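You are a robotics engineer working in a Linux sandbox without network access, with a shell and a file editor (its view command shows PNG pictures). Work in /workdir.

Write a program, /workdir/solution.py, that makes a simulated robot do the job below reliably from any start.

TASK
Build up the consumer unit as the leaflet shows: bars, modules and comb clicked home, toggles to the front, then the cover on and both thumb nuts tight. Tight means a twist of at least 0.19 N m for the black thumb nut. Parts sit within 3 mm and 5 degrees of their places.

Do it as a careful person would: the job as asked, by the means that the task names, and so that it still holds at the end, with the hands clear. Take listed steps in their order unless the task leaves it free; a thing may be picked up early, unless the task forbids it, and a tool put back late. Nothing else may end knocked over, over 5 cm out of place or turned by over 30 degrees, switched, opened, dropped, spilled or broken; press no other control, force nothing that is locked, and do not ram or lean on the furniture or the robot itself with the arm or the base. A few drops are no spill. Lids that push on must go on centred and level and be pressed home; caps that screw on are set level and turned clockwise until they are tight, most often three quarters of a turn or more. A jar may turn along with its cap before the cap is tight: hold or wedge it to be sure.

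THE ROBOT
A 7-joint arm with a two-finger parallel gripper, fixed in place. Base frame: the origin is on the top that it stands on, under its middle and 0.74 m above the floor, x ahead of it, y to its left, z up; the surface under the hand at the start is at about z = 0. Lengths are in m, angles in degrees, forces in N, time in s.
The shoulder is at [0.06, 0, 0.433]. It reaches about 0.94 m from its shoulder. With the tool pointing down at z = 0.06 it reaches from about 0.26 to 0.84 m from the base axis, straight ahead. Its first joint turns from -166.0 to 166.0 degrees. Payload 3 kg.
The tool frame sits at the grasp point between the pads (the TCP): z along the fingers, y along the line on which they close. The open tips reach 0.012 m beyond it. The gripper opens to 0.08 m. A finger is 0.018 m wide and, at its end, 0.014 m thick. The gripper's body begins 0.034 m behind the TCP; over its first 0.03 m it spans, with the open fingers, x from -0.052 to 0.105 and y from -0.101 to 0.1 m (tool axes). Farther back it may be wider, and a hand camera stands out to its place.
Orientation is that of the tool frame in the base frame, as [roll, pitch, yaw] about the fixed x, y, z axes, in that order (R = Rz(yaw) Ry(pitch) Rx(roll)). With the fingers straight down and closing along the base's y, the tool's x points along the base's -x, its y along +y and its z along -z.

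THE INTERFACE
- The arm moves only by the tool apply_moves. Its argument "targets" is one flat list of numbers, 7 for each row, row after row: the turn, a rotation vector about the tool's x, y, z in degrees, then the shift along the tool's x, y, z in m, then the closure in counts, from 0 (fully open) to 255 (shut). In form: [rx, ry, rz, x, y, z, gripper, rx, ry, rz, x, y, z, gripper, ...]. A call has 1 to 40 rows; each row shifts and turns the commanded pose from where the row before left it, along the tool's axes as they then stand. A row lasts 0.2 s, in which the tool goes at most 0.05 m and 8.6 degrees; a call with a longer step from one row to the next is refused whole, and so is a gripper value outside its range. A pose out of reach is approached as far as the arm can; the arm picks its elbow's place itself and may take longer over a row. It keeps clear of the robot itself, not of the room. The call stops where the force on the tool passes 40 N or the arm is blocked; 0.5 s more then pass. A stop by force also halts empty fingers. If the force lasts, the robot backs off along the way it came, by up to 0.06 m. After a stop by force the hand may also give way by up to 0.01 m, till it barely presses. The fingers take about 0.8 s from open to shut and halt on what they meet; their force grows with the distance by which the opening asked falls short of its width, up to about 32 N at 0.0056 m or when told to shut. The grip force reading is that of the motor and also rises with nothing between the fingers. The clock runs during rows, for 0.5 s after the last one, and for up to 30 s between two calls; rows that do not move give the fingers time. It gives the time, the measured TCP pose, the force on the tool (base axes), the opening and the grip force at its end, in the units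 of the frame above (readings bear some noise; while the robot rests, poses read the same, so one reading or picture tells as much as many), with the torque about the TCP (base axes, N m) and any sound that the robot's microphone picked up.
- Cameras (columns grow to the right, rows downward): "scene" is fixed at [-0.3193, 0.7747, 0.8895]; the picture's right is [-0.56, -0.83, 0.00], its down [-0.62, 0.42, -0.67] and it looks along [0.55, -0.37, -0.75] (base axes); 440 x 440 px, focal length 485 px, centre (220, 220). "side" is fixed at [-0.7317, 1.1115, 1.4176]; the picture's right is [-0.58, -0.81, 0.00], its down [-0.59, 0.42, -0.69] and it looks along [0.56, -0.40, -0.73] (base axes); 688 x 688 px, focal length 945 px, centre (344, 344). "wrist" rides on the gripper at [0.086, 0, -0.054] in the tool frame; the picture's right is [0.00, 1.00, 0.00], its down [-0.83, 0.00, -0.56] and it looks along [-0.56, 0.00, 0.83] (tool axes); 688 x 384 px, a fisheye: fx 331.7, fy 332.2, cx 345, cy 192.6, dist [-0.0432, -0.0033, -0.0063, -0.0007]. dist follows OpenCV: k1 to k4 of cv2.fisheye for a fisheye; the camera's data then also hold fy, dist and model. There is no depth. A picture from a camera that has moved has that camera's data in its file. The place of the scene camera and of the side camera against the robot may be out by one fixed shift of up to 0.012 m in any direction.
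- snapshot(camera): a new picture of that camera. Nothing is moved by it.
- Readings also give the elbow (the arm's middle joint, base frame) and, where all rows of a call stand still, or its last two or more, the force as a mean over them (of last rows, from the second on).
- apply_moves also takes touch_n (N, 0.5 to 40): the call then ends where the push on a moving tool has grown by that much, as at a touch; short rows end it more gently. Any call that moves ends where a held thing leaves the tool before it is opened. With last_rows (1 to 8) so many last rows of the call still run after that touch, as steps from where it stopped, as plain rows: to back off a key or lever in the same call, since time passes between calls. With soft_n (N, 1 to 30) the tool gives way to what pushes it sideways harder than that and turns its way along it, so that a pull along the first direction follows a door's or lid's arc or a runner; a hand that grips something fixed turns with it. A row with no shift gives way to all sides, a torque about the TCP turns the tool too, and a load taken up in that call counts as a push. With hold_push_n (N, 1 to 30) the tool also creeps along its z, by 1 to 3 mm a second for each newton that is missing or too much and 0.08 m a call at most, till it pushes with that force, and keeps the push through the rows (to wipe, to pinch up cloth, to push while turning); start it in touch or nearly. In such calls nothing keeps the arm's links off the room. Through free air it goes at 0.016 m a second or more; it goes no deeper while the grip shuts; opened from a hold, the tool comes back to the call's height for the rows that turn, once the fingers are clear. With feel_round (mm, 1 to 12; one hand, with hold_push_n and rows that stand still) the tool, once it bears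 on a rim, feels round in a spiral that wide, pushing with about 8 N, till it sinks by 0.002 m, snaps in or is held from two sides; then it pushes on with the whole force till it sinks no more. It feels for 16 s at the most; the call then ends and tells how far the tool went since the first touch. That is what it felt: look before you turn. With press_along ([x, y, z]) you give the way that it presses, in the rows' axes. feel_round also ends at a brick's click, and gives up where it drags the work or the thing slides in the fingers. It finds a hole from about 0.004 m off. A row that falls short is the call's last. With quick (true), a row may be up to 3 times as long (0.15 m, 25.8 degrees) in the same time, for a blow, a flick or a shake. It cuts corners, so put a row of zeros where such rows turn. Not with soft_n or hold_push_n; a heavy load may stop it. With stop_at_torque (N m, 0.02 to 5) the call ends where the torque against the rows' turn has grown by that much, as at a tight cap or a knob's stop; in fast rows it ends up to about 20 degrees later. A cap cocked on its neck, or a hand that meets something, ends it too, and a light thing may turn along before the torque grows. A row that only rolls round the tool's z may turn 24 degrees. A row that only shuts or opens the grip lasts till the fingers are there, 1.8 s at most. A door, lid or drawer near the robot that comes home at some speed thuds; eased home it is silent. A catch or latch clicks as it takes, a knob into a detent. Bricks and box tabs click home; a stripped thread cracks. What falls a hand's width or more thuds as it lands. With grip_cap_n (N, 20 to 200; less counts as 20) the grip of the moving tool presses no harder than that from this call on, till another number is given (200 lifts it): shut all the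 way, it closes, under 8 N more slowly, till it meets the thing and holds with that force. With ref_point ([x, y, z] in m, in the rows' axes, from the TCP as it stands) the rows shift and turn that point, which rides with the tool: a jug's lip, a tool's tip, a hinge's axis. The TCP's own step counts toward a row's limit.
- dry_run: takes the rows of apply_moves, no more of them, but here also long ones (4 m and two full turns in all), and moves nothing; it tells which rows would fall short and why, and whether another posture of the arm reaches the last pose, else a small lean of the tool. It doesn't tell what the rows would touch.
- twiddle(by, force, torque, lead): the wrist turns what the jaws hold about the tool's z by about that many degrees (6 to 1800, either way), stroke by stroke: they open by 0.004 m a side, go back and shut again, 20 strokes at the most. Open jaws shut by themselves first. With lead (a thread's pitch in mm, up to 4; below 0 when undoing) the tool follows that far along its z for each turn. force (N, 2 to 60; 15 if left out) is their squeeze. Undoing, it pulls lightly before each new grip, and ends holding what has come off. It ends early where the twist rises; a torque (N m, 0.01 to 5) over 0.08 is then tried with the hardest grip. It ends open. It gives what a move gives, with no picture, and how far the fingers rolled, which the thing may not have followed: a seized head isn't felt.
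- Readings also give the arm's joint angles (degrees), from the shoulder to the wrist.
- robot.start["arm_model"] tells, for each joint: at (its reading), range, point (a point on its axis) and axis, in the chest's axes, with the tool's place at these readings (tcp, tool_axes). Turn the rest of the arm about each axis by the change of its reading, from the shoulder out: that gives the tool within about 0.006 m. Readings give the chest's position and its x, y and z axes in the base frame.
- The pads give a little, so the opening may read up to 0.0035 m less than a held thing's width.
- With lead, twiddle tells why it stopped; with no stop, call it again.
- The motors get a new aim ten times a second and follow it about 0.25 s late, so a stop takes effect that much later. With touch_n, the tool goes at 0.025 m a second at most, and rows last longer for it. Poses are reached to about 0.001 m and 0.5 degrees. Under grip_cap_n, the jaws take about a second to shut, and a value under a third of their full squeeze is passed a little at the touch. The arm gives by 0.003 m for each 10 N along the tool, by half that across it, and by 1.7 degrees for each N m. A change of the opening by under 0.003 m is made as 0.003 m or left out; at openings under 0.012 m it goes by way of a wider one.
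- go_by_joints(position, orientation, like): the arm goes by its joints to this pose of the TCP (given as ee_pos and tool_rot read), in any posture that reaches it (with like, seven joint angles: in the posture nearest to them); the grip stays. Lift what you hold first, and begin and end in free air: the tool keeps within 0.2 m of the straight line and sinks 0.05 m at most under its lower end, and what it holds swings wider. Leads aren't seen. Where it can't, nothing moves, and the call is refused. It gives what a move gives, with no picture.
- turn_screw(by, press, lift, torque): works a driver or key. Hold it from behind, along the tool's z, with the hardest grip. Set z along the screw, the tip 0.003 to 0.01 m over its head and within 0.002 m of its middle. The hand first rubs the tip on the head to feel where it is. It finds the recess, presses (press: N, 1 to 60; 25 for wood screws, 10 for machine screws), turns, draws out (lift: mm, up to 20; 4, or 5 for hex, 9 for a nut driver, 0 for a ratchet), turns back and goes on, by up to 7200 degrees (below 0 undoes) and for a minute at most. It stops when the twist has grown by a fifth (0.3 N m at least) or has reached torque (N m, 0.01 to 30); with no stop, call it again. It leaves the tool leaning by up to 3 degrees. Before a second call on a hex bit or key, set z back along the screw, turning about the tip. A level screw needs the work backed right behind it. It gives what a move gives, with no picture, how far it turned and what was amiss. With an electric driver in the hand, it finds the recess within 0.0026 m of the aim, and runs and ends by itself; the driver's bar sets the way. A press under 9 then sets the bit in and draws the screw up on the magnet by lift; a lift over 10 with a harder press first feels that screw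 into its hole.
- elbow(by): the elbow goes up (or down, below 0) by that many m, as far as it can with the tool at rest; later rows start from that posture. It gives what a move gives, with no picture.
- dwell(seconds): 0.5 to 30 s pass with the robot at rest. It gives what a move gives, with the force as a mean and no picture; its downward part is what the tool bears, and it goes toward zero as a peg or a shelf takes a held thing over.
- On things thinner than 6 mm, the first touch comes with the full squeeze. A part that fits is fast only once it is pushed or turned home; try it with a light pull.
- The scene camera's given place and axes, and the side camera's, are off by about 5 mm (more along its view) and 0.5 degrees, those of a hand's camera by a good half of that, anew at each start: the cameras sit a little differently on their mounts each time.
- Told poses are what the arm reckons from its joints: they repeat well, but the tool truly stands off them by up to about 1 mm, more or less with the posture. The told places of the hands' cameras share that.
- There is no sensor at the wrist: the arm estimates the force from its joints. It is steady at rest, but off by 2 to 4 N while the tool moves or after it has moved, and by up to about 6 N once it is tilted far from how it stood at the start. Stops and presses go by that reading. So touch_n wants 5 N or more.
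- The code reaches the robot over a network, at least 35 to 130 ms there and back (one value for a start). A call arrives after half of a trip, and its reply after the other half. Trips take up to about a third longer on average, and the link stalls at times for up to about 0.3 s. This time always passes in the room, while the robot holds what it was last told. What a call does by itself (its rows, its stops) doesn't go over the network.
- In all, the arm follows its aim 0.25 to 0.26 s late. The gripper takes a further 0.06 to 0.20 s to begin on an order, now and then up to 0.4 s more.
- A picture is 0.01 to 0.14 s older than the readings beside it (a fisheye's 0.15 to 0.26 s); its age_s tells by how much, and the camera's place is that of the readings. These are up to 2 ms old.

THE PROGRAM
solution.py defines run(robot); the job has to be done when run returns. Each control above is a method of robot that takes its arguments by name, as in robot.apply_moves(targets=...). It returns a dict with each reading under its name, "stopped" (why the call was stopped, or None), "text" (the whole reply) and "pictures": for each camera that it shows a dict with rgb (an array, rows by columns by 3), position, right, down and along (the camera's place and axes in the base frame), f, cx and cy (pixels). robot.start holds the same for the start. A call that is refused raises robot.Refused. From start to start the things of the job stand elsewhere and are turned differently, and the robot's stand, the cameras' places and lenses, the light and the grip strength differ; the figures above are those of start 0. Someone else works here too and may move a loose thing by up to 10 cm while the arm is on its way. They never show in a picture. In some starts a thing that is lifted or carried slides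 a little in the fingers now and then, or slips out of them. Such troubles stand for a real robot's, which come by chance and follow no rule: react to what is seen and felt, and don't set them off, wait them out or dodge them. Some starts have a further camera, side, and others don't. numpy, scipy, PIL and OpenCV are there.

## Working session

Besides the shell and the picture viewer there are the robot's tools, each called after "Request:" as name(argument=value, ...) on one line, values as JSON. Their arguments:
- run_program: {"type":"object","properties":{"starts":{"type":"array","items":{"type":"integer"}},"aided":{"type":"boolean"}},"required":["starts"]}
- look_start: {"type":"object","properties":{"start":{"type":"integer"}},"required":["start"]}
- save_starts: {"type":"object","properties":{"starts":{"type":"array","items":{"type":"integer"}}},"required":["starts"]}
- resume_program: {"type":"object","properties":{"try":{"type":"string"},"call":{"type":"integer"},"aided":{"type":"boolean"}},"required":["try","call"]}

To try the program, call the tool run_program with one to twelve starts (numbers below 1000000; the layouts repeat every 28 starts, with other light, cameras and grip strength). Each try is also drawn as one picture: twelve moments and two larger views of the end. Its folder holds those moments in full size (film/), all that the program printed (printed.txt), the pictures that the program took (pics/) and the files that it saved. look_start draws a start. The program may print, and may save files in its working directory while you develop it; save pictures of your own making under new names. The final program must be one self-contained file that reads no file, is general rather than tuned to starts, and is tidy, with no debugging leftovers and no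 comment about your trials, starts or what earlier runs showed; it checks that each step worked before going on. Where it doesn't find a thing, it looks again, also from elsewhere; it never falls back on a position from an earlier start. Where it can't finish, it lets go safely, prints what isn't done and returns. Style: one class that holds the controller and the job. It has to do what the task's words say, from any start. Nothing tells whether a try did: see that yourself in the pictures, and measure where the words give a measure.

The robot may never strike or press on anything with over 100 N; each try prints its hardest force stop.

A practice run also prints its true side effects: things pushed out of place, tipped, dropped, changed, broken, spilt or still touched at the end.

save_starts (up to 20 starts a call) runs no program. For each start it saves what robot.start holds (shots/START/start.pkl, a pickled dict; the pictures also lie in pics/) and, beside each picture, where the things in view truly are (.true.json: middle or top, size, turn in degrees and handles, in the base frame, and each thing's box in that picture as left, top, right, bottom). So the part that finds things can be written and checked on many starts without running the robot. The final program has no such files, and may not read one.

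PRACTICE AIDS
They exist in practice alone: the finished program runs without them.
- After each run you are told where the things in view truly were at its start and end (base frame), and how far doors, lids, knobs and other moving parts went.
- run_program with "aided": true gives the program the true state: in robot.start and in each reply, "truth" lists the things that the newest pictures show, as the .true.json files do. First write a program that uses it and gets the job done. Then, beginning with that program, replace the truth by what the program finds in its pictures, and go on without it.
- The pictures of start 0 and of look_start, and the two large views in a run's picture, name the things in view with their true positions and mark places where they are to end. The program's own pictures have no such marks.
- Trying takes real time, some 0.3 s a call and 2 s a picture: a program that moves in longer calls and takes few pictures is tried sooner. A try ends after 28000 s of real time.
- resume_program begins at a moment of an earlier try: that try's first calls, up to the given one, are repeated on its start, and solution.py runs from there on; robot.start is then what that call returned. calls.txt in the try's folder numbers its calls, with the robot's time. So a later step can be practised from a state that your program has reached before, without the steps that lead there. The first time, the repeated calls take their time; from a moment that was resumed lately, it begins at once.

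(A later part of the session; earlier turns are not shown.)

View /workdir/v/m.png

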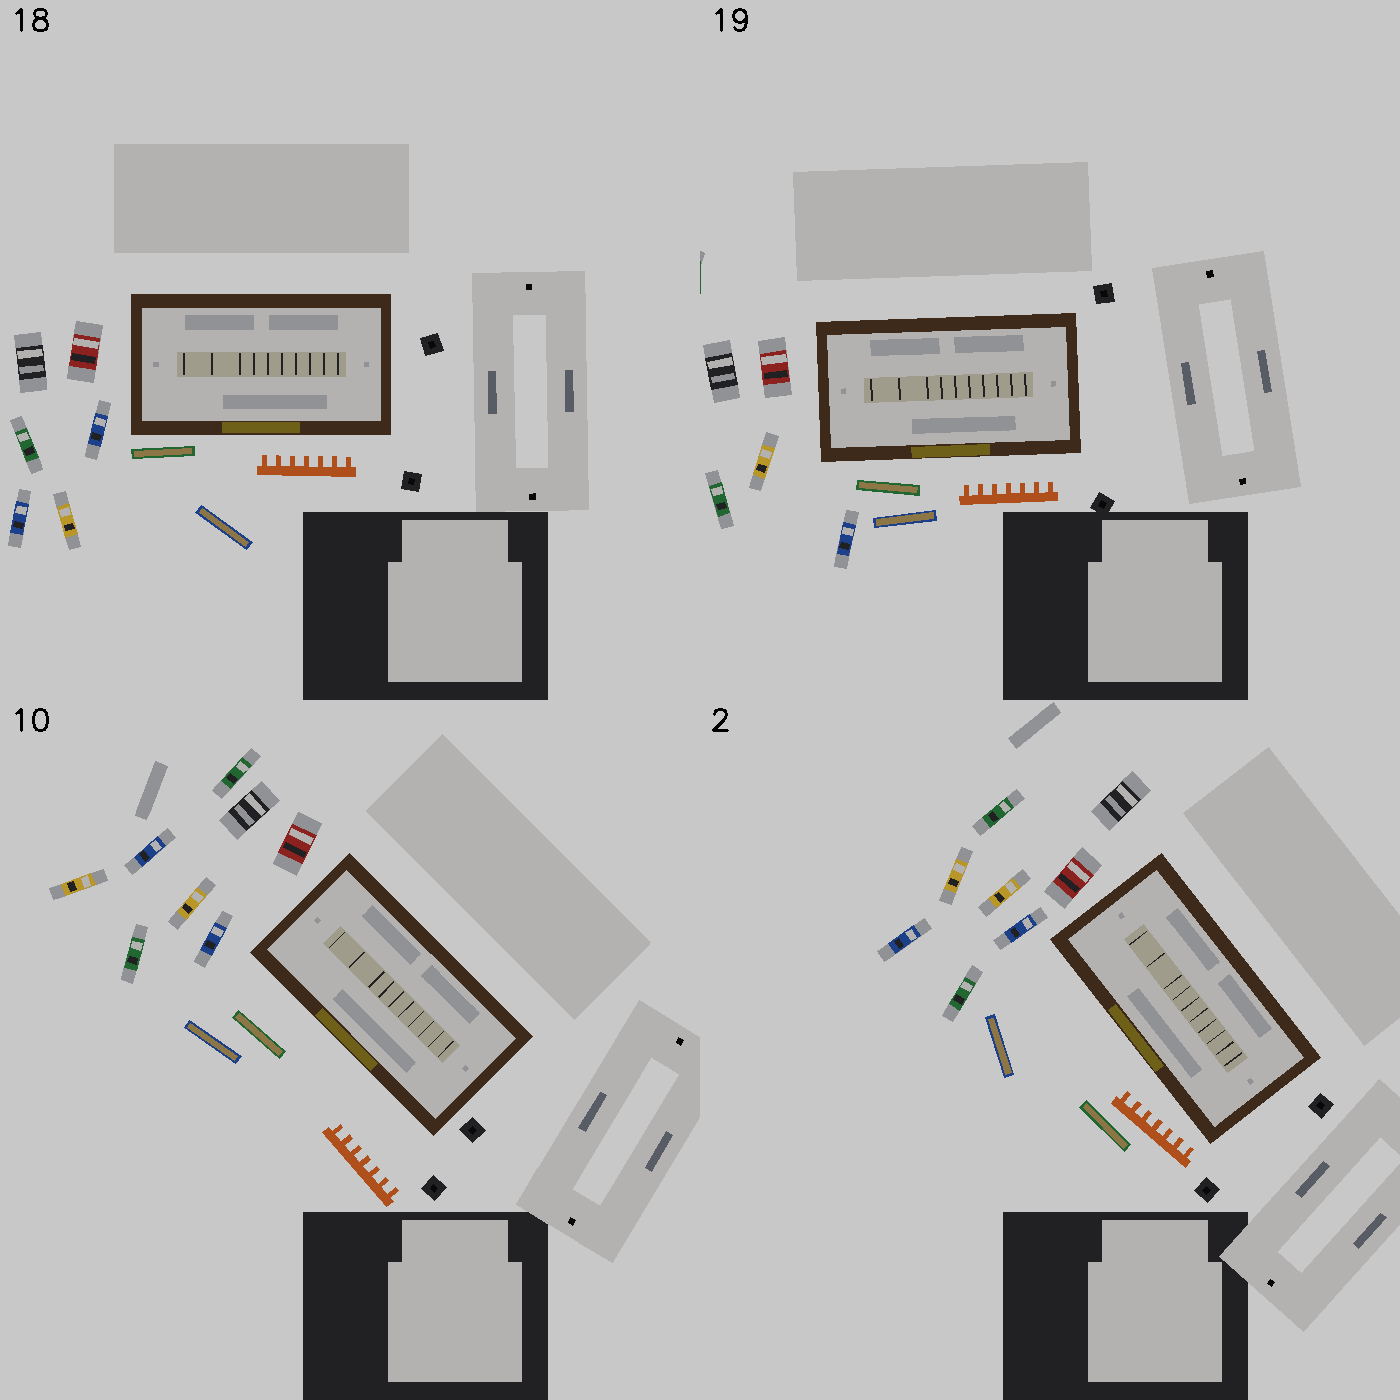

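```bash
cd /workdir; ls; ls dev; wc -l dev/p*.py; cat dev/p5_job.py
```

```text
dev
pics
runs
shots
solution.py
start0
v
__pycache__
ba.py
base.py
build.py
cam.py
dbg.py
devsol.py
ed.py
exp.py
fitgeo.py
geo.py
kin.py
meas.py
off.py
p1_geo.py
p2_vis.py
p2b_find.py
p3_path.py
p4_kinds.py
p5_job.py
tool.py
unit.json
unit2.json
vis.py
vw.py
  259 dev/p1_geo.py
  126 dev/p2_vis.py
  207 dev/p2b_find.py
   83 dev/p3_path.py
   83 dev/p4_kinds.py
  533 dev/p5_job.py
 1291 total
class Job:
    """Controls the arm and does the job.  A step that fails raises RuntimeError and is tried anew."""

    def __init__(self, robot):
        self.robot, self.reading, self.closure = robot, robot.start, 0
        self.wood, self.mount, self.overview = None, np.eye(4), []
        names = sorted(["unit", "leaflet"] + [name for name, _ in STEPS], key=list(KINDS).index)
        self.things = [Record(name=name, kind=KINDS[name], shape=KINDS[name].shape, rest=KINDS[name].rests[0],
                              T=None, in_hand=None) for name in names]
        self.unit, self.held, self.looks = self.things[0], None, {}

    # ------------------------------------------------------------ moving

    @property
    def tool(self):
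        angles = Rotation.from_euler("xyz", self.reading["tool_rot"], degrees=True)
        return pose(self.reading["ee_pos"], angles.as_matrix())

    @property
    def gap(self):
        return self.reading["finger_gap"]

    def send(self, rows, **options):
        """Runs the rows; tells whether all of them ran."""
        for i in range(0, len(rows), 40):
            self.reading = self.robot.apply_moves(targets=np.ravel(rows[i:i + 40]).tolist(), **options)
            self.check_hold()
            if self.reading["stopped"] or any(key.startswith("out of reach") for key in self.reading):
                note("   stopped:", (self.reading["stopped"] or str([v for k, v in self.reading.items() if "reach" in k]))[:110], self.reading["wrist_force"]) if "as was asked" not in str(self.reading["stopped"]) else 0  #DBG
                return False
        return True

    def still(self, count):
        return [[0] * 6 + [self.closure]] * count

    def check_hold(self):
        if self.held:
            self.held.T = self.tool @ self.held.in_hand
            if self.gap < self.held.width - 0.006:
                name, self.held = self.held.name, None
                raise RuntimeError(f"the {name} is no longer in the hand")

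    def follow(self, poses, step=0.04, **options):
        """Goes along the poses, and makes up for what the arm lags or gives at the end."""
        for poses in (poses, poses[-1:]):
            ran = self.send(rows_along([self.tool] + poses, self.closure, step) + self.still(2), **options)
            distance, angle = difference(self.tool, poses[-1])
            if not ran or distance < 0.0025 and angle < 1.5 or distance > 0.03:
                break
        if distance > 0.005 or angle > 3:
            raise RuntimeError(f"the hand stopped {distance * 1000:.0f} mm and {angle:.0f} degrees short")

    def set_gap(self, gap):
        self.closure = closure_for(gap)
        self.send(self.still(1))

    def bodies(self, *without):
        return [(STAND, np.eye(4))] + [(thing.shape, thing.T) for thing in self.things if thing.T is not None
                                       and not any(thing is other for other in without + (self.held,))]

    def load(self, gap=None):
        """What moves with the tool, as (shape, pose in the tool frame)."""
        hand = [(hand_shape(round(self.gap if gap is None else gap, 3)), np.eye(4))]
        return hand + [(self.held.shape, self.held.in_hand)] if self.held else hand

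    def route(self, goal):
        """The lowest clear way to a pose."""
        start, load, bodies = self.tool, self.load(), self.bodies()
        needed = min(room(load, T, bodies, 0.015) for T in (start, goal)) - 0.002
        for extra in (None, 0.0, 0.07, 0.14, 0.22):
            if extra is None:
                if norm((goal - start)[:2, 3]) > 0.05 or difference(start, goal)[1] > 30:
                    continue
                poses = line(start, goal)
            else:
                a, b = (shifted(T, UP * max(0, 0.11 + extra - min(lowest(shape, T @ H) for shape, H in load)))
                        for T in (start, goal))
                poses = line(start, a) + arc(a, b) + line(b, goal)
            if all(room(load, T, bodies, 0.015) >= needed for T in poses):
                return poses
        raise RuntimeError("there is no clear way for the hand")

    def move(self, goal):
        self.follow(self.route(goal))

    def can_follow(self, poses):
        poses = arc(self.tool, poses[0])[:-1:3] + poses
        rows = rows_along([self.tool] + poses, self.closure, 0.2, 45)
        reply = self.robot.dry_run(targets=np.ravel(rows[:40]).tolist())
        note("   dry:", reply["text"][:300].replace("\n", " | ")) if reply.get("would fall short") else 0  #DBG
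        return not reply.get("would fall short")

    def straighten_arm(self):
        """Brings the elbow back up when it has drifted to the side."""
        if abs(self.reading["joint angles"][2]) > 60:
            _, azimuth, _, heading, _, _ = to_polar(self.tool)
            T = from_polar(0.42, np.clip(azimuth, -60, 60), 0.38, np.clip(heading, -60, 90))
            self.move(T)
            azimuth = bearing(T[:2, 3])
            self.reading = self.robot.go_by_joints(
                position=T[:3, 3].tolist(),
                orientation=Rotation.from_matrix(T[:3, :3]).as_euler("xyz", degrees=True).tolist(),
                like=[azimuth, 0, 0, 135, 0, 45, -np.clip(heading, -60, 90)])
            note("straightened", self.reading["joint angles"])  #DBG

    # ------------------------------------------------------------ seeing

    def photograph(self):
        picture = self.robot.snapshot(camera="wrist")["pictures"]["wrist"]
        return picture, [(hand_shape(round(self.gap + 0.002, 3)), self.tool)]

    def look(self):
        picture, hand = self.photograph()
        return make_view(picture, self.wood, self.mount, hand)

    def survey(self):
        """Pictures of the whole table."""
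        shots = []
        for azimuth, heading in SURVEY:
            self.move(from_polar(0.47, azimuth, 0.36, heading))
            shots.append(self.photograph())
        self.wood = table_colour([picture for picture, _ in shots])
        self.overview = [make_view(picture, self.wood, self.mount, hand) for picture, hand in shots]
        return self.overview

    def look_round(self, place):
        """Pictures of the table round a place, from three sides."""
        radius, azimuth = to_polar(pose(place))[:2]
        views = []
        for heading in (-90, 0, 90) if radius > 0.35 else (-90, 90, 170):
            aim = place - 0.07 * turn(azimuth + heading) @ X
            reach, turned = to_polar(pose(aim))[:2]
            self.move(from_polar(np.clip(reach, 0.33, 0.62), turned, 0.31, heading))
            views.append(self.look())
        return views

    def search(self, thing, views, region, fallen=False):
        """The best match for a thing in a region of the table, as (merit, pose, rest)."""
        others, found = self.bodies(thing), []
        for view in views:
            hide(view, others)
        for rest in thing.kind.rests if fallen else [thing.rest]:
            key = id(thing.shape), id(rest)
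            if key not in self.looks:
                self.looks[key] = make_looks(thing.shape, rest.T), thing.shape
            looks = self.looks[key][0]
            places = likely_places(looks, thing.kind.key, views, region, 3)
            if len(thing.kind.turns) == 1:
                places += [climb(looks, place + [0, 0, 180], views, 0.004) for _, place in places[:1]]
            if thing.T is not None and rest is thing.rest:
                known = thing.T @ inv(rest.T)
                places.append(climb(looks, np.r_[known[:2, 3], bearing(known[:2, 0])], views, 0.002))
            found += [(score, pose([*place[:2], 0], turn(place[2])) @ rest.T, rest) for score, place in places]
        found.sort(key=lambda f: -f[0])
        fits, tried = [], []
        for score, T, rest in found:
            if score > 0.6 * found[0][0] and not any(alike(thing, T, other, 0.004, 8) for other in tried):
                tried.append(T)
                T, quality = settle(thing.shape, T, views, others, (5, 5, 0, 0, 0, 4))
                fits.append((quality * np.sqrt(score), T, rest))
        note("  search", thing.name, [(round(float(f[0]), 2), flat(f[1])) for f in sorted(fits, key=lambda f: -f[0])[:3]])  #DBG
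        return max(fits, key=lambda f: f[0])

    def locate(self, thing, views, reach=None, fallen=False):
        """Updates a thing's pose if the views show it, within reach of where it was or anywhere."""
        region = TABLE if reach is None else middle(thing.shape, thing.T)[:2] + [[-reach], [reach]]
        merit, T, rest = self.search(thing, views, region, fallen)
        if merit < SURE:
            return False
        thing.T, thing.rest = T, rest
        return True

    def find_again(self, thing):
        """Looks for a thing round its last place, then on the whole table."""
        if thing.T is not None:
            if self.locate(thing, self.look_round(middle(thing.shape, thing.T)), 0.2, fallen=True):
                return
        if not self.locate(thing, self.survey(), fallen=True):
            thing.T = None
            raise RuntimeError(f"the {thing.name} is nowhere to be seen")

    def find_everything(self):
        """Finds the things, and learns from the unit how the camera sits on its mount."""
        views = self.survey()
        for thing in self.things[:3]:
            self.locate(thing, views)
        if self.unit.T is None:
            self.find_again(self.unit)
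        close = []
        for x, y, heading in ROUND_THE_UNIT:
            T = self.unit.T @ tool_down([x, y, 0.16], heading)
            if within_reach(T) and room(self.load(), T, self.bodies()) > 0.015:
                self.move(T)
                close.append(self.look())
        self.unit.T, support = fit_edges(self.unit.shape, self.unit.T, close, self.bodies(self.unit),
                                         (10, 10, 0, 0, 0, 3), (7, 5, 3, 2, 1.5, 1, 0.8), calibrate=True)
        if support < 0.25:
            raise RuntimeError("the unit does not match its pictures")
        self.mount = inv(close[0].told) @ close[0].T
        note("mount", six(self.mount), "unit", flat(self.unit.T), round(support, 2), len(close))  #DBG
        for view in self.overview:
            view.T, view.masks = view.told @ self.mount, {}
        for thing in self.things[1:]:
            self.locate(thing, self.overview + close)

    def review(self, thing):
        """Takes a close look at a thing and its neighbours; tells whether it is still there."""
        view = self.look()
        there = self.locate(thing, [view], 0.06)
        for other in self.things[1:]:
            if other is not thing and other.T is not None and other.kind.grips:
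                if norm(middle(other.shape, other.T) - middle(thing.shape, thing.T)) < 0.15:
                    match, visible = colour_match(other.shape, other.T, [view], self.bodies(other))
                    if visible > 0.6 and match < 0.15:
                        note("  neighbour gone", other.name, round(match, 2), round(visible, 2))  #DBG
                        self.find_again(other)
        return there

    # ------------------------------------------------------------ planning

    def way_out(self, T, load, bodies):
        """A clear way from a pose among the things up into free air, if there is one."""
        outward = direction(np.r_[T[:2, 3], 0])
        groups = [([part], group, room([part], T, group, margin, False) - 0.001)
                  for part in load for group, margin in ((bodies[:1], 0.012), (bodies[1:], 0.003))]
        starts = [0.02 * UP, -0.02 * T[:3, 2], 0.02 * (X + UP)]
        starts += [length * turn(angle) @ outward + 0.003 * UP
                   for length in (0.03, 0.06, 0.09) for angle in (0, 45, -45, 90, -90)]
        for first, spread in product(starts, (0.0, 0.5)):
            near = shifted(T, first)
            far = shifted(near, (max(0.06, 0.11 - T[2, 3]) - first[2]) * (UP + spread * outward))
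            top = shifted(far, 0.06 * UP + outward * max(0, 0.33 - norm(far[:2, 3])))
            way = [near, far, top]
            poses = (P for A, B in zip([T] + way, way) for P in line(A, B, 0.01))
            if all(map(within_reach, way)) and all(room(part, P, group, needed, False) >= needed
                                                   for P in poses for part, group, needed in groups):
                return way
        return None

    def seat_for(self, thing, goal, grip):
        """The thing's pose in the unit that suits a grip best, with its cost, if the hand fits there."""
        options = []
        for angle in thing.kind.turns:
            seat = goal @ pose(axes=turn(angle))
            T = seat @ grip
            cost = 1 - np.cos(np.radians(bearing(-T[:2, 0]) - thing.kind.heading))
            options.append((cost, seat))
        for cost, seat in sorted(options, key=lambda o: o[0]):
            T = self.unit.T @ seat @ grip
            if within_reach(T, 8) and within_reach(shifted(T, 0.1 * UP), 8):
                return cost, seat
        return np.inf, None

    def free_spots(self, thing):
        """Places with bare table round them, the nearest to the thing first."""
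        size = norm(np.ptp(thing.shape.bounds, axis=0)[:2]) / 2
        spots = np.array([turn(a) @ X * r for a in range(-75, 90, 6) for r in (0.38, 0.44, 0.5, 0.56)])
        ring = np.array([turn(a) @ X * r * (size + 0.03) for a in range(0, 360, 30) for r in (0.4, 1)])
        for view in self.overview:
            view.open = view.colours
        bare = paint_share(self.overview, PAINT["wood"], spots[:, None] + ring).mean(1)
        bodies = self.bodies(thing)
        cost = norm(spots - middle(thing.shape, thing.T), axis=1) + 1 - np.minimum(bare, 0.7)
        for spot in spots[np.argsort(cost)]:
            if all(gap_to_shape(shape, apply(inv(T), [spot + 0.01 * UP]), 1.0) > size + 0.04 for shape, T in bodies):
                yield spot

    def stage_for(self, thing, grip, width, spots):
        """A better pose on the table for a thing in this grip, with its rest."""
        load = [(hand_shape(round(width + 0.012, 3)), np.eye(4))]
        for rest in thing.kind.rests:
            T = rest.T @ grip
            if rest.rank >= max(thing.rest.rank, 1) or not can_grip(T) or lowest(load[0][0], T) < 0.001:
                continue
            for spot, angle in product(spots, (0, 45, -45, 90, -90, 135, -135, 180)):
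                place = pose(spot, self.unit.T[:3, :3] @ turn(angle))
                if within_reach(place @ T, 15, 0.04) and room(load, place @ T, self.bodies(thing) , 0.01, False) >= 0.01:
                    return place @ rest.T, rest
        return None, None

    def grip_options(self, thing, goal):
        """The grips on a thing that are within reach, as (cost, tool pose, width, seat), the best first."""
        options, hand = [], self.load(0.04)[0][0]
        for grip in thing.kind.grips:
            T = thing.T @ grip.T
            if can_grip(T) and within_reach(T):
                rise = max(0, 0.002 - lowest(hand, T))
                T = shifted(T, rise * UP)
                cost, seat = self.seat_for(thing, goal, grip.T) if grip.seats and rise < 0.001 else (np.inf, None)
                _, _, _, heading, *lean = to_polar(T)
                cost = min(cost / 2, 5) + grip.cost + norm(lean) / 30 + abs(heading - 45) / 400 + 100 * rise
                cost += difference(T, self.tool)[1] / 1000 + 20 * max(0, stretch(T) - 0.69)
                if rise < 0.011:
                    options.append((cost, T, grip.width, seat))
        return sorted(options, key=lambda option: option[0])

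    def opening_for(self, thing, T, width):
        """An opening with which the hand fits round a thing at T, if there is one."""
        stand, *others = self.bodies(thing)
        for gap in (width + 0.016, width + 0.008):
            hand = self.load(gap)
            if (room(hand, T, others, 0.003, False) >= 0.003 and room(hand, T, [(thing.shape, thing.T)]) > 0.0005
                    and room(hand, shifted(T, 0.015 * X), [stand]) > 0):
                return gap
        return None

    def plan(self, thing, goal):
        """How to take a thing: so that it can be fitted, or else so that it can be put down better."""
        spots = None
        for cost, T, width, seat in self.grip_options(thing, goal):
            gap, in_hand, stage, rest = self.opening_for(thing, T, width), inv(T) @ thing.T, None, None
            if gap and seat is None:
                spots = spots or list(islice(self.free_spots(thing), 6))
                stage, rest = self.stage_for(thing, inv(in_hand), width, spots)
            if not gap or seat is None and stage is None:
                continue
            way_down = self.way_out(T, self.load(gap), self.bodies())
            way_up = way_down and self.way_out(T, self.load(width) + [(thing.shape, in_hand)], self.bodies(thing))
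            if way_up and self.can_follow(way_down[::-1] + [T] + way_up):
                note("  plan", thing.name, round(cost, 2), to_polar(T).round(2), round(gap, 3), "seat" if stage is None else flat(stage), (way_down[0] - T)[:3, 3] * 1e3, (way_up[0] - T)[:3, 3] * 1e3)  #DBG
                return Record(T=T, gap=gap, width=width, seat=seat, stage=stage, rest=rest,
                              way_down=way_down[::-1], way_up=way_up)
        raise RuntimeError(f"the hand cannot get at the {thing.name}")

    # ------------------------------------------------------------ handling

    def take(self, thing, goal):
        """Picks a thing up, after a close look from over it."""
        plan, above = self.plan(thing, goal), None
        for _ in range(6):
            if above is None or not alike_poses(above, plan.way_down[1], 0.012, 16):
                self.closure = closure_for(plan.gap)
                top, above = plan.way_down[:2]
                self.follow([above] if alike_poses(self.tool, above, 0.04, 30) else self.route(top) + [above])
                if not self.review(thing):
                    self.follow([top])
                    self.find_again(thing)
                    above = None
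                plan = self.plan(thing, goal)
            else:
                break
        else:
            raise RuntimeError(f"the {thing.name} does not stay in sight")
        self.set_gap(plan.gap)
        self.follow(plan.way_down[1:] + [plan.T], 0.015, touch_n=12)
        self.set_gap(0)
        if abs(self.gap - plan.width) > 0.004:
            raise RuntimeError(f"the fingers closed to {self.gap * 1000:.0f} mm on the {thing.name}")
        thing.in_hand, thing.width, self.held = inv(self.tool) @ thing.T, self.gap, thing
        thing.in_hand[1, 3] = (inv(plan.T) @ thing.T)[1, 3]
        self.follow(plan.way_up, 0.025)
        return plan

    def fit_in_hand(self, view, spread):
        thing = self.held
        thing.T, quality = settle(thing.shape, self.tool @ thing.in_hand, [view], self.bodies(), spread, self.tool)
        note("   in hand", six(inv(self.tool @ thing.in_hand) @ thing.T), round(quality, 2))  #DBG
        thing.in_hand = inv(self.tool) @ thing.T
        return quality

    def let_go(self):
        """Takes the push off, opens the fingers and lifts them clear."""
        give = 0.0003 * self.reading["wrist_force"][2]
        if give > 0.002:
            self.send(rows_along([self.tool, shifted(self.tool, (give - 0.001) * UP)], self.closure))
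        self.held = None
        self.set_gap(self.gap + 0.012)
        self.follow([shifted(self.tool, 0.05 * UP)], 0.025)

    def put_down(self, plan):
        """Stands the held thing on the table, to be taken anew."""
        thing = self.held
        self.move(shifted(plan.stage @ inv(thing.in_hand), 0.03 * UP))
        self.fit_in_hand(self.look(), (4, 0.5, 4, 1, 6, 1))
        T = plan.stage @ inv(thing.in_hand)
        self.follow([shifted(T, 0.01 * UP)], 0.015)
        self.send(rows_along([self.tool, shifted(T, -0.002 * UP)], self.closure, 0.002), touch_n=6)
        self.let_go()
        thing.T, thing.rest = plan.stage, plan.rest

    def fetch(self, thing, goal):
        """Takes a thing so that it can be fitted; gives its pose in the unit."""
        for _ in range(4):
            plan = self.take(thing, goal)
            if plan.seat is not None:
                return plan.seat
            self.put_down(plan)
        raise RuntimeError(f"no grip suits the {thing.name}")

    def unit_near(self, view, seat, part):
        """The unit's pose as this view shows it round a seat, free of the arm's own errors."""
        frame = pose(apply(self.unit.T, seat[:3, 3]))
        return fit_edges(self.unit.shape, self.unit.T, [view], self.bodies(self.unit) + part,
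                         (1, 1, 0.7, 0.15, 0.15, 0.3), (2, 1.2, 0.8), frame)[0]

    def line_up(self, seat):
        """Brings the held thing over its seat; gives the seat's pose as last seen."""
        thing, unit = self.held, self.unit
        self.move(unit.T @ shifted(seat, UP * (thing.kind.hover + 0.06)) @ inv(thing.in_hand))
        view = self.look()
        self.fit_in_hand(view, (4, 0.5, 4, 1, 6, 1))
        T, quality = settle(unit.shape, unit.T, [view], self.bodies(unit) + [(thing.shape, thing.T)], (3, 3, 0, 0, 0, 1))
        note("   unit", six(inv(unit.T) @ T), round(quality, 2))  #DBG
        unit.T = seen = T
        hover = shifted(seat, thing.kind.hover * UP)
        self.follow([seen @ hover @ inv(thing.in_hand)], 0.02)
        for _ in range(5):
            view = self.look()
            self.fit_in_hand(view, (2, 0.5, 2, 1, 3, 1))
            seen = self.unit_near(view, seat, [(thing.shape, thing.T)])
            error = inv(seen @ hover) @ thing.T
            foot = thing.shape.corners[thing.shape.corners[:, 2] < 0.001]
            miss = np.abs(apply(error, foot) - foot)[:, :2].max()
            note("   error", six(error), round(miss * 1000, 2), "unit", six(inv(unit.T) @ seen))  #DBG
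            if miss < thing.kind.play:
                break
            self.follow([between(self.tool, seen @ hover @ inv(thing.in_hand), 0.7 if miss < 0.002 else 1)], 0.01)
        return seen @ seat

    def lower(self, target, force):
        """Lowers the held thing till it touches; gives its height over the target."""
        height = (self.held.T - target)[2, 3]
        self.send(rows_along([self.tool, shifted(self.tool, -(height + 0.003) * UP)], self.closure, 0.002), touch_n=force)
        note("   lowered", six(inv(target) @ self.held.T), self.reading["wrist_force"], self.reading.get("heard"))  #DBG
        return (self.held.T - target)[2, 3]

    def clicked(self):
        return any(sound in str(self.reading.get("heard")) for sound in ("snap", "click"))

    def click_in(self, seat):
        """Presses the held thing home."""
        name = self.held.name
        for _ in range(3):
            target = self.line_up(seat)
            self.lower(target, 8)
            for push in (dict(hold_push_n=24), dict(hold_push_n=30), dict(hold_push_n=30, feel_round=2)):
                if not self.clicked():
                    self.send(self.still(8), **push)
                    note("   pressed", push, six(inv(target) @ self.held.T), self.reading["wrist_force"], self.reading.get("heard"))  #DBG
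            if self.clicked():
                return self.let_go()
            self.follow([shifted(self.tool, 0.03 * UP)], 0.01)
        raise RuntimeError(f"the {name} does not click home")

    def put_cover_on(self, seat):
        for _ in range(3):
            target = self.line_up(seat)
            if self.lower(target, 6) > 0.004:
                self.send(self.still(8), hold_push_n=10, feel_round=4)
                note("   felt", six(inv(target) @ self.held.T), self.reading["stopped"])  #DBG
            if self.lower(target, 8) < 0.004:
                return self.let_go()
            self.follow([shifted(self.tool, 0.04 * UP)], 0.01)
        raise RuntimeError("the cover does not go over its studs")

    def screw_on(self, seat):
        """Sets the held nut on its stud and turns it till the twist has risen twice in a row."""
        target = self.line_up(seat)
        self.lower(target, 6)
        place, self.held, stops = target[:3, 3] + 0.018 * UP, None, 0
        for _ in range(8):
            self.reading = self.robot.twiddle(by=720, force=30, torque=TIGHT, lead=1.0)
            stopped = self.reading["stopped"] or ""
            note("   twiddle", stopped, self.reading["fingers rolled"], (self.tool[:3, 3] - place) * 1e3, to_polar(self.tool)[3:], self.gap)  #DBG
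            if self.gap < 0.02:
                break
            self.closure = closure_for(self.gap)
            roll = np.mean(self.reading["joints allow a turn about the tool's z of"])
            self.send([[0, 0, roll / 8, 0, 0, 0, self.closure]] * 8)
            stops = stops + 1 if "torque" in stopped else 0
            if stops == 2:
                return self.follow([shifted(self.tool, 0.05 * UP)], 0.025)
            self.follow([tool_down(place, bearing(-self.tool[:2, 0]))], 0.01)
        raise RuntimeError("the thumb nut does not get tight")

    def check_seated(self, thing, seat):
        """Makes sure that a part sits in its place; from then on it counts as a part of the unit."""
        view = self.look()
        seen = self.unit_near(view, seat, [(thing.shape, self.unit.T @ seat)])
        others = self.bodies(thing, self.unit) + [(self.unit.shape, seen)]
        thing.T, quality = settle(thing.shape, seen @ seat, [view], others, (3, 3, 3, 3, 3, 3))
        note("   seated", six(inv(seen @ seat) @ thing.T), round(quality, 2))  #DBG
        if quality < 0.25 or not alike(thing, thing.T, seen @ seat, 0.003, 5):
            raise RuntimeError(f"the {thing.name} does not sit in its place")
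        self.unit.shape = joined(self.unit.shape, thing.shape, seat[:3, 3])
        self.things = [other for other in self.things if other is not thing]

    # ------------------------------------------------------------ the job

    def back_off(self):
        """Gets the hand out of whatever it was doing, empty."""
        if self.held:
            raise RuntimeError("still holding")
        self.set_gap(min(0.08, self.gap + 0.012))
        self.follow([shifted(self.tool, UP * max(0, 0.16 - self.tool[2, 3]))], 0.02)

    def fit(self, name, place):
        goal = pose(np.divide(place, 1000))
        install = {"cover": self.put_cover_on, "thumb nut": self.screw_on}.get(name, self.click_in)
        alike_things = [thing for thing in self.things if thing.name == name]
        thing = min(alike_things, key=lambda t: np.inf if t.T is None else abs(stretch(tool_down(t.T[:3, 3], 0)) - 0.5))
        for attempt in range(5):
            note("==", name, place, attempt, self.reading["time_s"], self.reading["joint angles"]); checkpoint(self)  #DBG
            try:
                self.straighten_arm()
                if attempt or thing.T is None:
                    self.find_again(thing)
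                seat = self.fetch(thing, goal)
                install(seat)
                return self.check_seated(thing, seat)
            except RuntimeError as trouble:
                print(f"Setback: {trouble}.")
                note("SETBACK", trouble)  #DBG
                self.back_off()
        raise RuntimeError(f"the {name} could not be fitted")

    def run(self):
        steps = list(STEPS)
        try:
            self.find_everything()
            while steps:
                self.fit(*steps[0])
                steps.pop(0)
        except (RuntimeError, self.robot.Refused) as trouble:
            print(f"Stopped: {trouble}. Not fitted: {', '.join(name for name, _ in steps)}.")
            note("STOPPED", trouble)  #DBG
        else:
            print("The consumer unit is built up.")
        self.send(rows_along([self.tool, shifted(self.tool, UP * max(0, 0.25 - self.tool[2, 3]))], self.closure))


def run(robot):
    Job(robot).run()
```

```bash
cd /workdir; cat dev/p1_geo.py; cat dev/p4_kinds.py
```

```text
"""Builds up the consumer unit: bars, modules, comb, cover and thumb nuts.

Every thing is a model of boxes and cylinders.  The hand camera finds it by colour, and its
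edges are then fitted to the picture, on the table as well as in the hand.  Poses are 4 x 4
matrices in the base frame, in m; the tables of sizes are in mm.
"""
from functools import lru_cache
from itertools import islice, product
from types import SimpleNamespace as Record

import cv2
import numpy as np
from numpy.linalg import inv, norm
from scipy.spatial.transform import Rotation

# ---------------------------------------------------------------- poses

UP = np.array([0.0, 0.0, 1.0])
FINGERS_DOWN = np.diag([-1.0, 1.0, -1.0])


def pose(place=(0, 0, 0), axes=np.eye(3)):
    T = np.eye(4)
    T[:3, :3], T[:3, 3] = axes, place
    return T


def turn(degrees, axis=UP):
    return Rotation.from_rotvec(np.radians(degrees) * np.asarray(axis, float)).as_matrix()


def rotation_vector(axes):
    return Rotation.from_matrix(axes).as_rotvec(degrees=True)


def apply(T, points):
    return np.asarray(points) @ T[:3, :3].T + T[:3, 3]


def shifted(T, by):
    return pose(T[:3, 3] + by, T[:3, :3])


def direction(v):
    return v / (norm(v, axis=-1, keepdims=True) + 1e-12)


def bearing(v):
    return np.degrees(np.arctan2(v[1], v[0]))


def difference(A, B):
    """Distance and angle between two poses."""
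    return norm(A[:3, 3] - B[:3, 3]), norm(rotation_vector(A[:3, :3].T @ B[:3, :3]))


def tool_down(place, heading):
    """Tool pose with the fingers down and the camera looking along the heading."""
    return pose(place, turn(heading) @ FINGERS_DOWN)


# ---------------------------------------------------------------- models

PAINTS = dict(wood=(135, 113, 90), board=(62, 42, 27), label=(110, 96, 24), white=(180, 178, 177),
              grey=(145, 146, 149), rail=(160, 156, 140), slate=(88, 92, 101), black=(33, 33, 35),
              hole=(8, 8, 8), red=(140, 34, 32), blue=(29, 64, 138), yellow=(185, 150, 40),
              green=(34, 102, 50), orange=(175, 80, 28), brass=(140, 118, 70))
PAINT = {name: i for i, name in enumerate(PAINTS)}


def box(paint, x, y, z):
    """A solid; each range is a pair of bounds or a half width."""
    return PAINT[paint], False, [(-r, r) if np.isscalar(r) else sorted(r) for r in (x, y, z)]


def cylinder(paint, x, radius, z):
    return PAINT[paint], True, [(x - radius, x + radius), (-radius, radius), z]


def make_shape(solids, step=2.0):
    """The solids as arrays, with points and tangents along all of their edges."""
    paint, is_round, ranges = (np.array(a) for a in zip(*solids))
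    lo, hi = ranges[..., 0] / 1000, ranges[..., 1] / 1000
    points, tangents = [], []
    for low, size, rounded in zip(lo, hi - lo, is_round):
        if rounded:
            t = np.linspace(0, 2 * np.pi, max(16, int(size[0] * 3140 / step)), endpoint=False)
            for z in (0, 1):
                points.append(low + size * np.c_[0.5 + np.cos(t) / 2, 0.5 + np.sin(t) / 2, z + 0 * t])
                tangents.append(np.c_[-np.sin(t), np.cos(t), 0 * t])
            continue
        for axis, u, v in product(range(3), (0, 1), (0, 1)):
            n = int(size[axis] * 1000 / step + 0.4)
            t = (np.arange(n) + 0.5) / max(n, 1)
            points.append(low + size * np.roll(np.c_[t, u + 0 * t, v + 0 * t], axis, 1))
            tangents.append(np.tile(np.eye(3)[axis], (n, 1)))
    corners = np.vstack([np.where(pick, hi, lo) for pick in product((False, True), repeat=3)])
    return Record(lo=lo, hi=hi, paint=paint, round=is_round, bounds=np.array([lo.min(0), hi.max(0)]),
                  points=np.vstack(points), tangents=np.vstack(tangents), corners=corners)


def joined(shape, part, offset):
    """One shape of two, the second shifted by the offset."""
    moved = {name: getattr(part, name) + offset for name in ("lo", "hi", "bounds", "points", "corners")}
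    whole = Record(**{name: np.concatenate([array, moved.get(name, getattr(part, name))])
                      for name, array in vars(shape).items()})
    whole.bounds = np.array([whole.lo.min(0), whole.hi.max(0)])
    return whole


def holder_solids(x, y, length, width):
    """A holder for a bar or the comb: a pedestal with a three-sided wall at each end."""
    a, b = length / 2 + 0.5, width / 2 + 0.5
    solids = [box("grey", (x - a - 3, x + a + 3), (y - b - 3, y + b + 3), (15, 30))]
    for s in (-1, 1):
        solids.append(box("grey", (x + s * a, x + s * (a + 3)), (y - b - 3, y + b + 3), (30, 36)))
        solids += [box("grey", (x + s * (a - 12), x + s * (a + 3)), (y + t * b, y + t * (b + 3)), (30, 36))
                   for t in (-1, 1)]
    return solids


def unit_shape():
    solids = [box("board", 185, 100, (0, 12)), box("label", 55.2, (-97.8, -83.7), (11, 12.2)),
              box("white", 170, 80, (12, 15)), box("rail", 120, 17.3, (15, 30))]
    for s in (-1, 1):
        solids += [box("white", 170, (s * 77, s * 80), (12, 29.8)),
                   box("white", (s * 167, s * 170), 80, (12, 29.8)),
                   cylinder("white", s * 150, 8.8, (15, 71)), cylinder("grey", s * 150, 3, (71, 89))]
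        solids += holder_solids(s * 60, 60, 90, 14)
    solids += [box("black", (x - 0.4, x + 0.4), 15, (30, 36)) for x in (-110, -70, *range(-30, 111, 20))]
    return make_shape(solids + holder_solids(20, -54, 140, 12), 3.0)


def module_shape(paint, half):
    solids = [box("grey", half, (-31, 41), (5, 45.5)), box("grey", half, (-41, -31), (5, 21.2)),
              box("grey", half, (-41, -18.3), (0, 5)), box("grey", half, (18.3, 41), (0, 5)),
              box(paint, half, 22.2, (45.5, 65.3))]
    if paint != "grey":
        solids += [box("grey" if paint == "black" else "black", half - 2.3, (-13.7, -5.6), (65.3, 73)),
                   box("white", half - 1.6, (7.4, 16.6), (65, 65.5))]
    return make_shape(solids, 1.5)


def bar_shape(paint):
    return make_shape([box(paint, 44.8, 6.8, (0, 18)), box("brass", 41, 3.9, (18, 25.7))], 1.5)


def comb_shape():
    teeth = [box("orange", (x - 3.1, x + 3.1), (5.9, 21), (16.6, 18)) for x in range(-60, 61, 20)]
    return make_shape([box("orange", 70, 5.9, (0, 22)), box("orange", 14.8, 5.9, (22, 40))] + teeth, 1.5)


def cover_shape():
    solids = []
    for s in (-1, 1):
        solids += [box("white", 170, (s * 23.8, s * 80), (41.5, 44.2)),
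                   box("white", (s * 110.4, s * 170), 80, (41.5, 44.2)),
                   box("white", 170, (s * 77, s * 80), (0, 44.2)),
                   box("white", (s * 167, s * 170), 80, (0, 44.2)),
                   box("slate", 29.6, (s * 49.8, s * 60.3), (44.2, 61.8)),
                   cylinder("hole", s * 150, 3.8, (44, 44.25))]
    return make_shape(solids)


def nut_shape():
    return make_shape([cylinder("black", 0, 12.7, (4.9, 16)), cylinder("black", 0, 7, (0, 4.9)),
                       cylinder("hole", 0, 4, (15, 16.05))], 1.0)


@lru_cache(maxsize=None)
def hand_shape(gap):
    """The gripper, its cameras and the wrist in the tool frame, at an opening in m."""
    g = gap * 500
    solids = [box("white", 21, 101, (-50, -34)), box("white", 30, 101, (-102, -50)),
              box("black", (-52, -20), 16, (-72, -34)), box("black", (68, 106), 17, (-82, -42)),
              box("black", (30, 75), 7, (-105, -68)), box("white", 48, 48, (-270, -102))]
    for s in (-1, 1):
        solids += [box("black", 9, (s * g, s * (g + 14)), (-7, 12)),
                   box("white", 10, (s * g, s * (g + 20)), (-16, -7)),
                   box("white", 11, (s * g, s * (g + 27)), (-34, -16))]
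    return make_shape(solids, 8.0)


STAND = make_shape([box("black", (-200, 146), (-132, 217), (70, 101)), cylinder("grey", 0, 110, (0, 12)),
                    cylinder("grey", 0, 70, (12, 70)), box("white", (-95, 75), 95, (101, 240)),
                    cylinder("white", 60, 75, (101, 430))], 6.0)


def cast_on_shape(shape, origin, rays):
    """Distance, paint and face of the nearest solid along each ray, in the shape's frame."""
    rays = np.where(np.abs(rays) < 1e-9, 1e-9, rays)
    distance, paint, face = np.full(len(rays), np.inf), np.zeros(len(rays), int), np.zeros(len(rays), int)
    t = (shape.bounds[:, None] - origin) / rays
    hit = np.flatnonzero(np.maximum(t.min(0).max(1), 0) <= t.max(0).min(1))
    if len(hit):
        rays = rays[hit]
        a, b = (shape.lo - origin) / rays[:, None], (shape.hi - origin) / rays[:, None]
        near, far = np.minimum(a, b), np.maximum(a, b)
        for i in np.flatnonzero(shape.round):
            centre = (shape.lo[i, :2] + shape.hi[i, :2]) / 2 - origin[:2]
            radius = (shape.hi[i, 0] - shape.lo[i, 0]) / 2
            A, B = (rays[:, :2] ** 2).sum(1), rays[:, :2] @ centre
            D = B * B - A * (centre @ centre - radius ** 2)
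            root = np.sqrt(np.maximum(D, 0))
            near[:, i, :2] = np.where(D > 0, (B - root) / A, np.inf)[:, None]
            far[:, i, :2] = ((B + root) / A)[:, None]
        t = np.maximum(np.maximum(near[..., 0], near[..., 1]), near[..., 2])
        t[(t > np.minimum(np.minimum(far[..., 0], far[..., 1]), far[..., 2])) | (t < 0)] = np.inf
        first, row = t.argmin(1), np.arange(len(hit))
        distance[hit], paint[hit], face[hit] = t[row, first], shape.paint[first], near[row, first].argmax(1)
    return distance, paint, face


def cast(bodies, origin, rays):
    """The same for the table and a list of (shape, pose), in the base frame."""
    distance = (origin[2] + 1e-4) / np.maximum(-rays[:, 2], 1e-3)
    paint, face = np.full(len(rays), PAINT["wood"]), np.full(len(rays), 2)
    for shape, T in bodies:
        t, p, f = cast_on_shape(shape, (origin - T[:3, 3]) @ T[:3, :3], rays @ T[:3, :3])
        nearer = t < distance
        distance[nearer], paint[nearer], face[nearer] = t[nearer], p[nearer], f[nearer]
    return distance, paint, face


def gap_to_shape(shape, points, limit):
    """Least distance (below 0 inside) from points in a shape's frame to the shape."""
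    points = points[((points > shape.bounds[0] - limit) & (points < shape.bounds[1] + limit)).all(1)]
    if not len(points):
        return limit
    offset = points[:, None] - (shape.lo + shape.hi) / 2
    half = (shape.hi - shape.lo) / 2
    d = np.abs(offset) - half
    d[:, shape.round, 0] = norm(offset[:, shape.round, :2], axis=2) - half[shape.round, 0]
    d[:, shape.round, 1] = -1
    return min(limit, (norm(np.maximum(d, 0), axis=2) + np.minimum(d.max(2), 0)).min())


def clearance(shape, T, bodies, limit=0.02):
    """Least distance between a shape at T and the bodies, up to the limit."""
    least = limit
    for other, U in bodies:
        relative = inv(U) @ T
        corners = apply(relative, shape.corners)
        if ((corners.min(0) < other.bounds[1] + least) & (corners.max(0) > other.bounds[0] - least)).all():
            least = gap_to_shape(other, np.vstack([corners, apply(relative, shape.points)]), least)
            least = min(least, gap_to_shape(shape, apply(inv(relative), other.points[::2]), max(least, 0)))
            if least < min(limit, 0):
                break
    return least


def lowest(shape, T):
    return apply(T, shape.points)[:, 2].min()


def middle(shape, T):
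    return apply(T, shape.bounds.mean(0))


# ---------------------------------------------------------------- the parts and the leaflet's steps

X, Y = np.eye(3)[:2]


def hold(point, axis, width, seats=-1, cost=0.0):
    """Tool poses in a part's frame, with the pads on a point (mm) and the tool leaning round the axis.

    Up to a lean of seats degrees, the part can be fitted with that grip."""
    grips = []
    for side, lean in product((1, -1), range(-180, 180, 5)):
        y, z = side * axis, turn(lean, axis) @ (Y if axis[2] else -UP)
        grips.append(Record(T=pose(np.divide(point, 1000) - 0.005 * z, np.c_[np.cross(y, z), y, z]),
                            width=width / 1000, seats=abs(lean) <= seats, cost=cost))
    return grips


def make_kind(shape, key, holds=(), ups=((0, UP),), turns=(0,), heading=180, hover=0.012, play=0.0005):
    """A kind of thing.

    key: the paint by which it is spotted.  ups: how it can rest, each with the number of regrips
    that stand it up.  turns: the turns that leave it looking the same.  heading: the hand's best
    heading in the unit.  hover: the height at which it is lined up.  play: how closely.
    """
    return Record(shape=shape, key=PAINT[key], grips=sum(holds, []), turns=turns, heading=heading,
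                  hover=hover, play=play,
                  rests=[Record(rank=rank, T=resting_pose(shape, up)) for rank, up in ups])


def module_kind(paint, half=8.6):
    holds = [hold((0, 0, 55), Y, 44.4, seats=0), hold((0, 0, 60), Y, 44.4, cost=0.3),
             hold((0, 0, 55), X, 2 * half, cost=0.5)]
    holds += [hold((0, y, 25), X, 2 * half, cost=1.0) for y in (-28, 0, 28)]
    return make_kind(module_shape(paint, half), paint, holds, hover=0.015, play=0.0007,
                     ups=[(0, UP), (1, X), (1, -X), (1, -Y), (1, Y)])


def bar_kind(paint):
    holds = [hold((0, 0, 11), Y, 13.6, seats=0)]
    holds += [hold((x, 0, 11), Y, 13.6, cost=0.5) for x in (-32, 32)]
    holds += [hold((x, 0, 12.8), UP, 25.7, cost=0.5) for x in (-32, 32)]
    return make_kind(bar_shape(paint), paint, holds, ups=[(0, UP), (1, X), (1, -X), (2, Y), (2, -Y)],
                     turns=(0, 180), hover=0.011)


KINDS = {
    "unit": make_kind(unit_shape(), "label"),
    "cover": make_kind(cover_shape(), "white", [hold((0, y, 53), Y, 10.5, seats=30) for y in (-55, 55)],
                       turns=(0, 180), hover=0.032),
    "leaflet": make_kind(make_shape([box("white", 210, (0, 3), (0, 303))], 6.0), "white",
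                         ups=[(0, (0, -0.5, 0.866))]),
    "main isolator": module_kind("red", 18.6),
    "blue breaker": module_kind("blue"),
    "yellow breaker": module_kind("yellow"),
    "green breaker": module_kind("green"),
    "trip module": module_kind("black", 18.6),
    "blank module": module_kind("grey"),
    "neutral bar": bar_kind("blue"),
    "earth bar": bar_kind("green"),
    "comb": make_kind(comb_shape(), "orange",
                      [hold((0, 0, 35), X, 29.6, seats=0), hold((0, 0, 32), Y, 11.8, cost=0.3)],
                      ups=[(0, UP), (1, Y), (1, (0, -0.74, 0.67)), (1, (0, -0.82, -0.57))],
                      heading=90, hover=0.011),
    "thumb nut": make_kind(nut_shape(), "black",
                           [hold((0, 0, 9), turn(a) @ X, 25, seats=0) for a in range(0, 180, 15)],
                           turns=range(0, 360, 15), hover=0.02),
}

# Each part with its place in the unit (mm): x to the right, y to the back.
STEPS = [("neutral bar", (-60, 60, 30.5)), ("earth bar", (60, 60, 30.5)),
         ("main isolator", (-90, 0, 25)), ("trip module", (-50, 0, 25)),
         ("blue breaker", (-20, 0, 25)), ("blue breaker", (0, 0, 25)), ("yellow breaker", (20, 0, 25)),
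         ("green breaker", (40, 0, 25)), ("yellow breaker", (60, 0, 25)), ("green breaker", (80, 0, 25)),
         ("blank module", (100, 0, 25)), ("comb", (20, -54, 30.5)), ("cover", (0, 0, 30.5)),
         ("thumb nut", (-150, 0, 74.8)), ("thumb nut", (150, 0, 74.8))]

TABLE = np.array([[-0.15, -0.8], [1.0, 0.95]])
SURVEY = [(a, -90) for a in (100, 70, 40, 10, -20, -50)] + [(a, 90) for a in (-95, -65, -35, -5, 25, 55)]
ROUND_THE_UNIT = [(-0.1, -0.03, 90), (0.1, -0.03, 90), (0.05, 0, 180), (-0.12, 0, 180), (0, 0, 260)]
SURE = 0.15
TIGHT = 0.3
```

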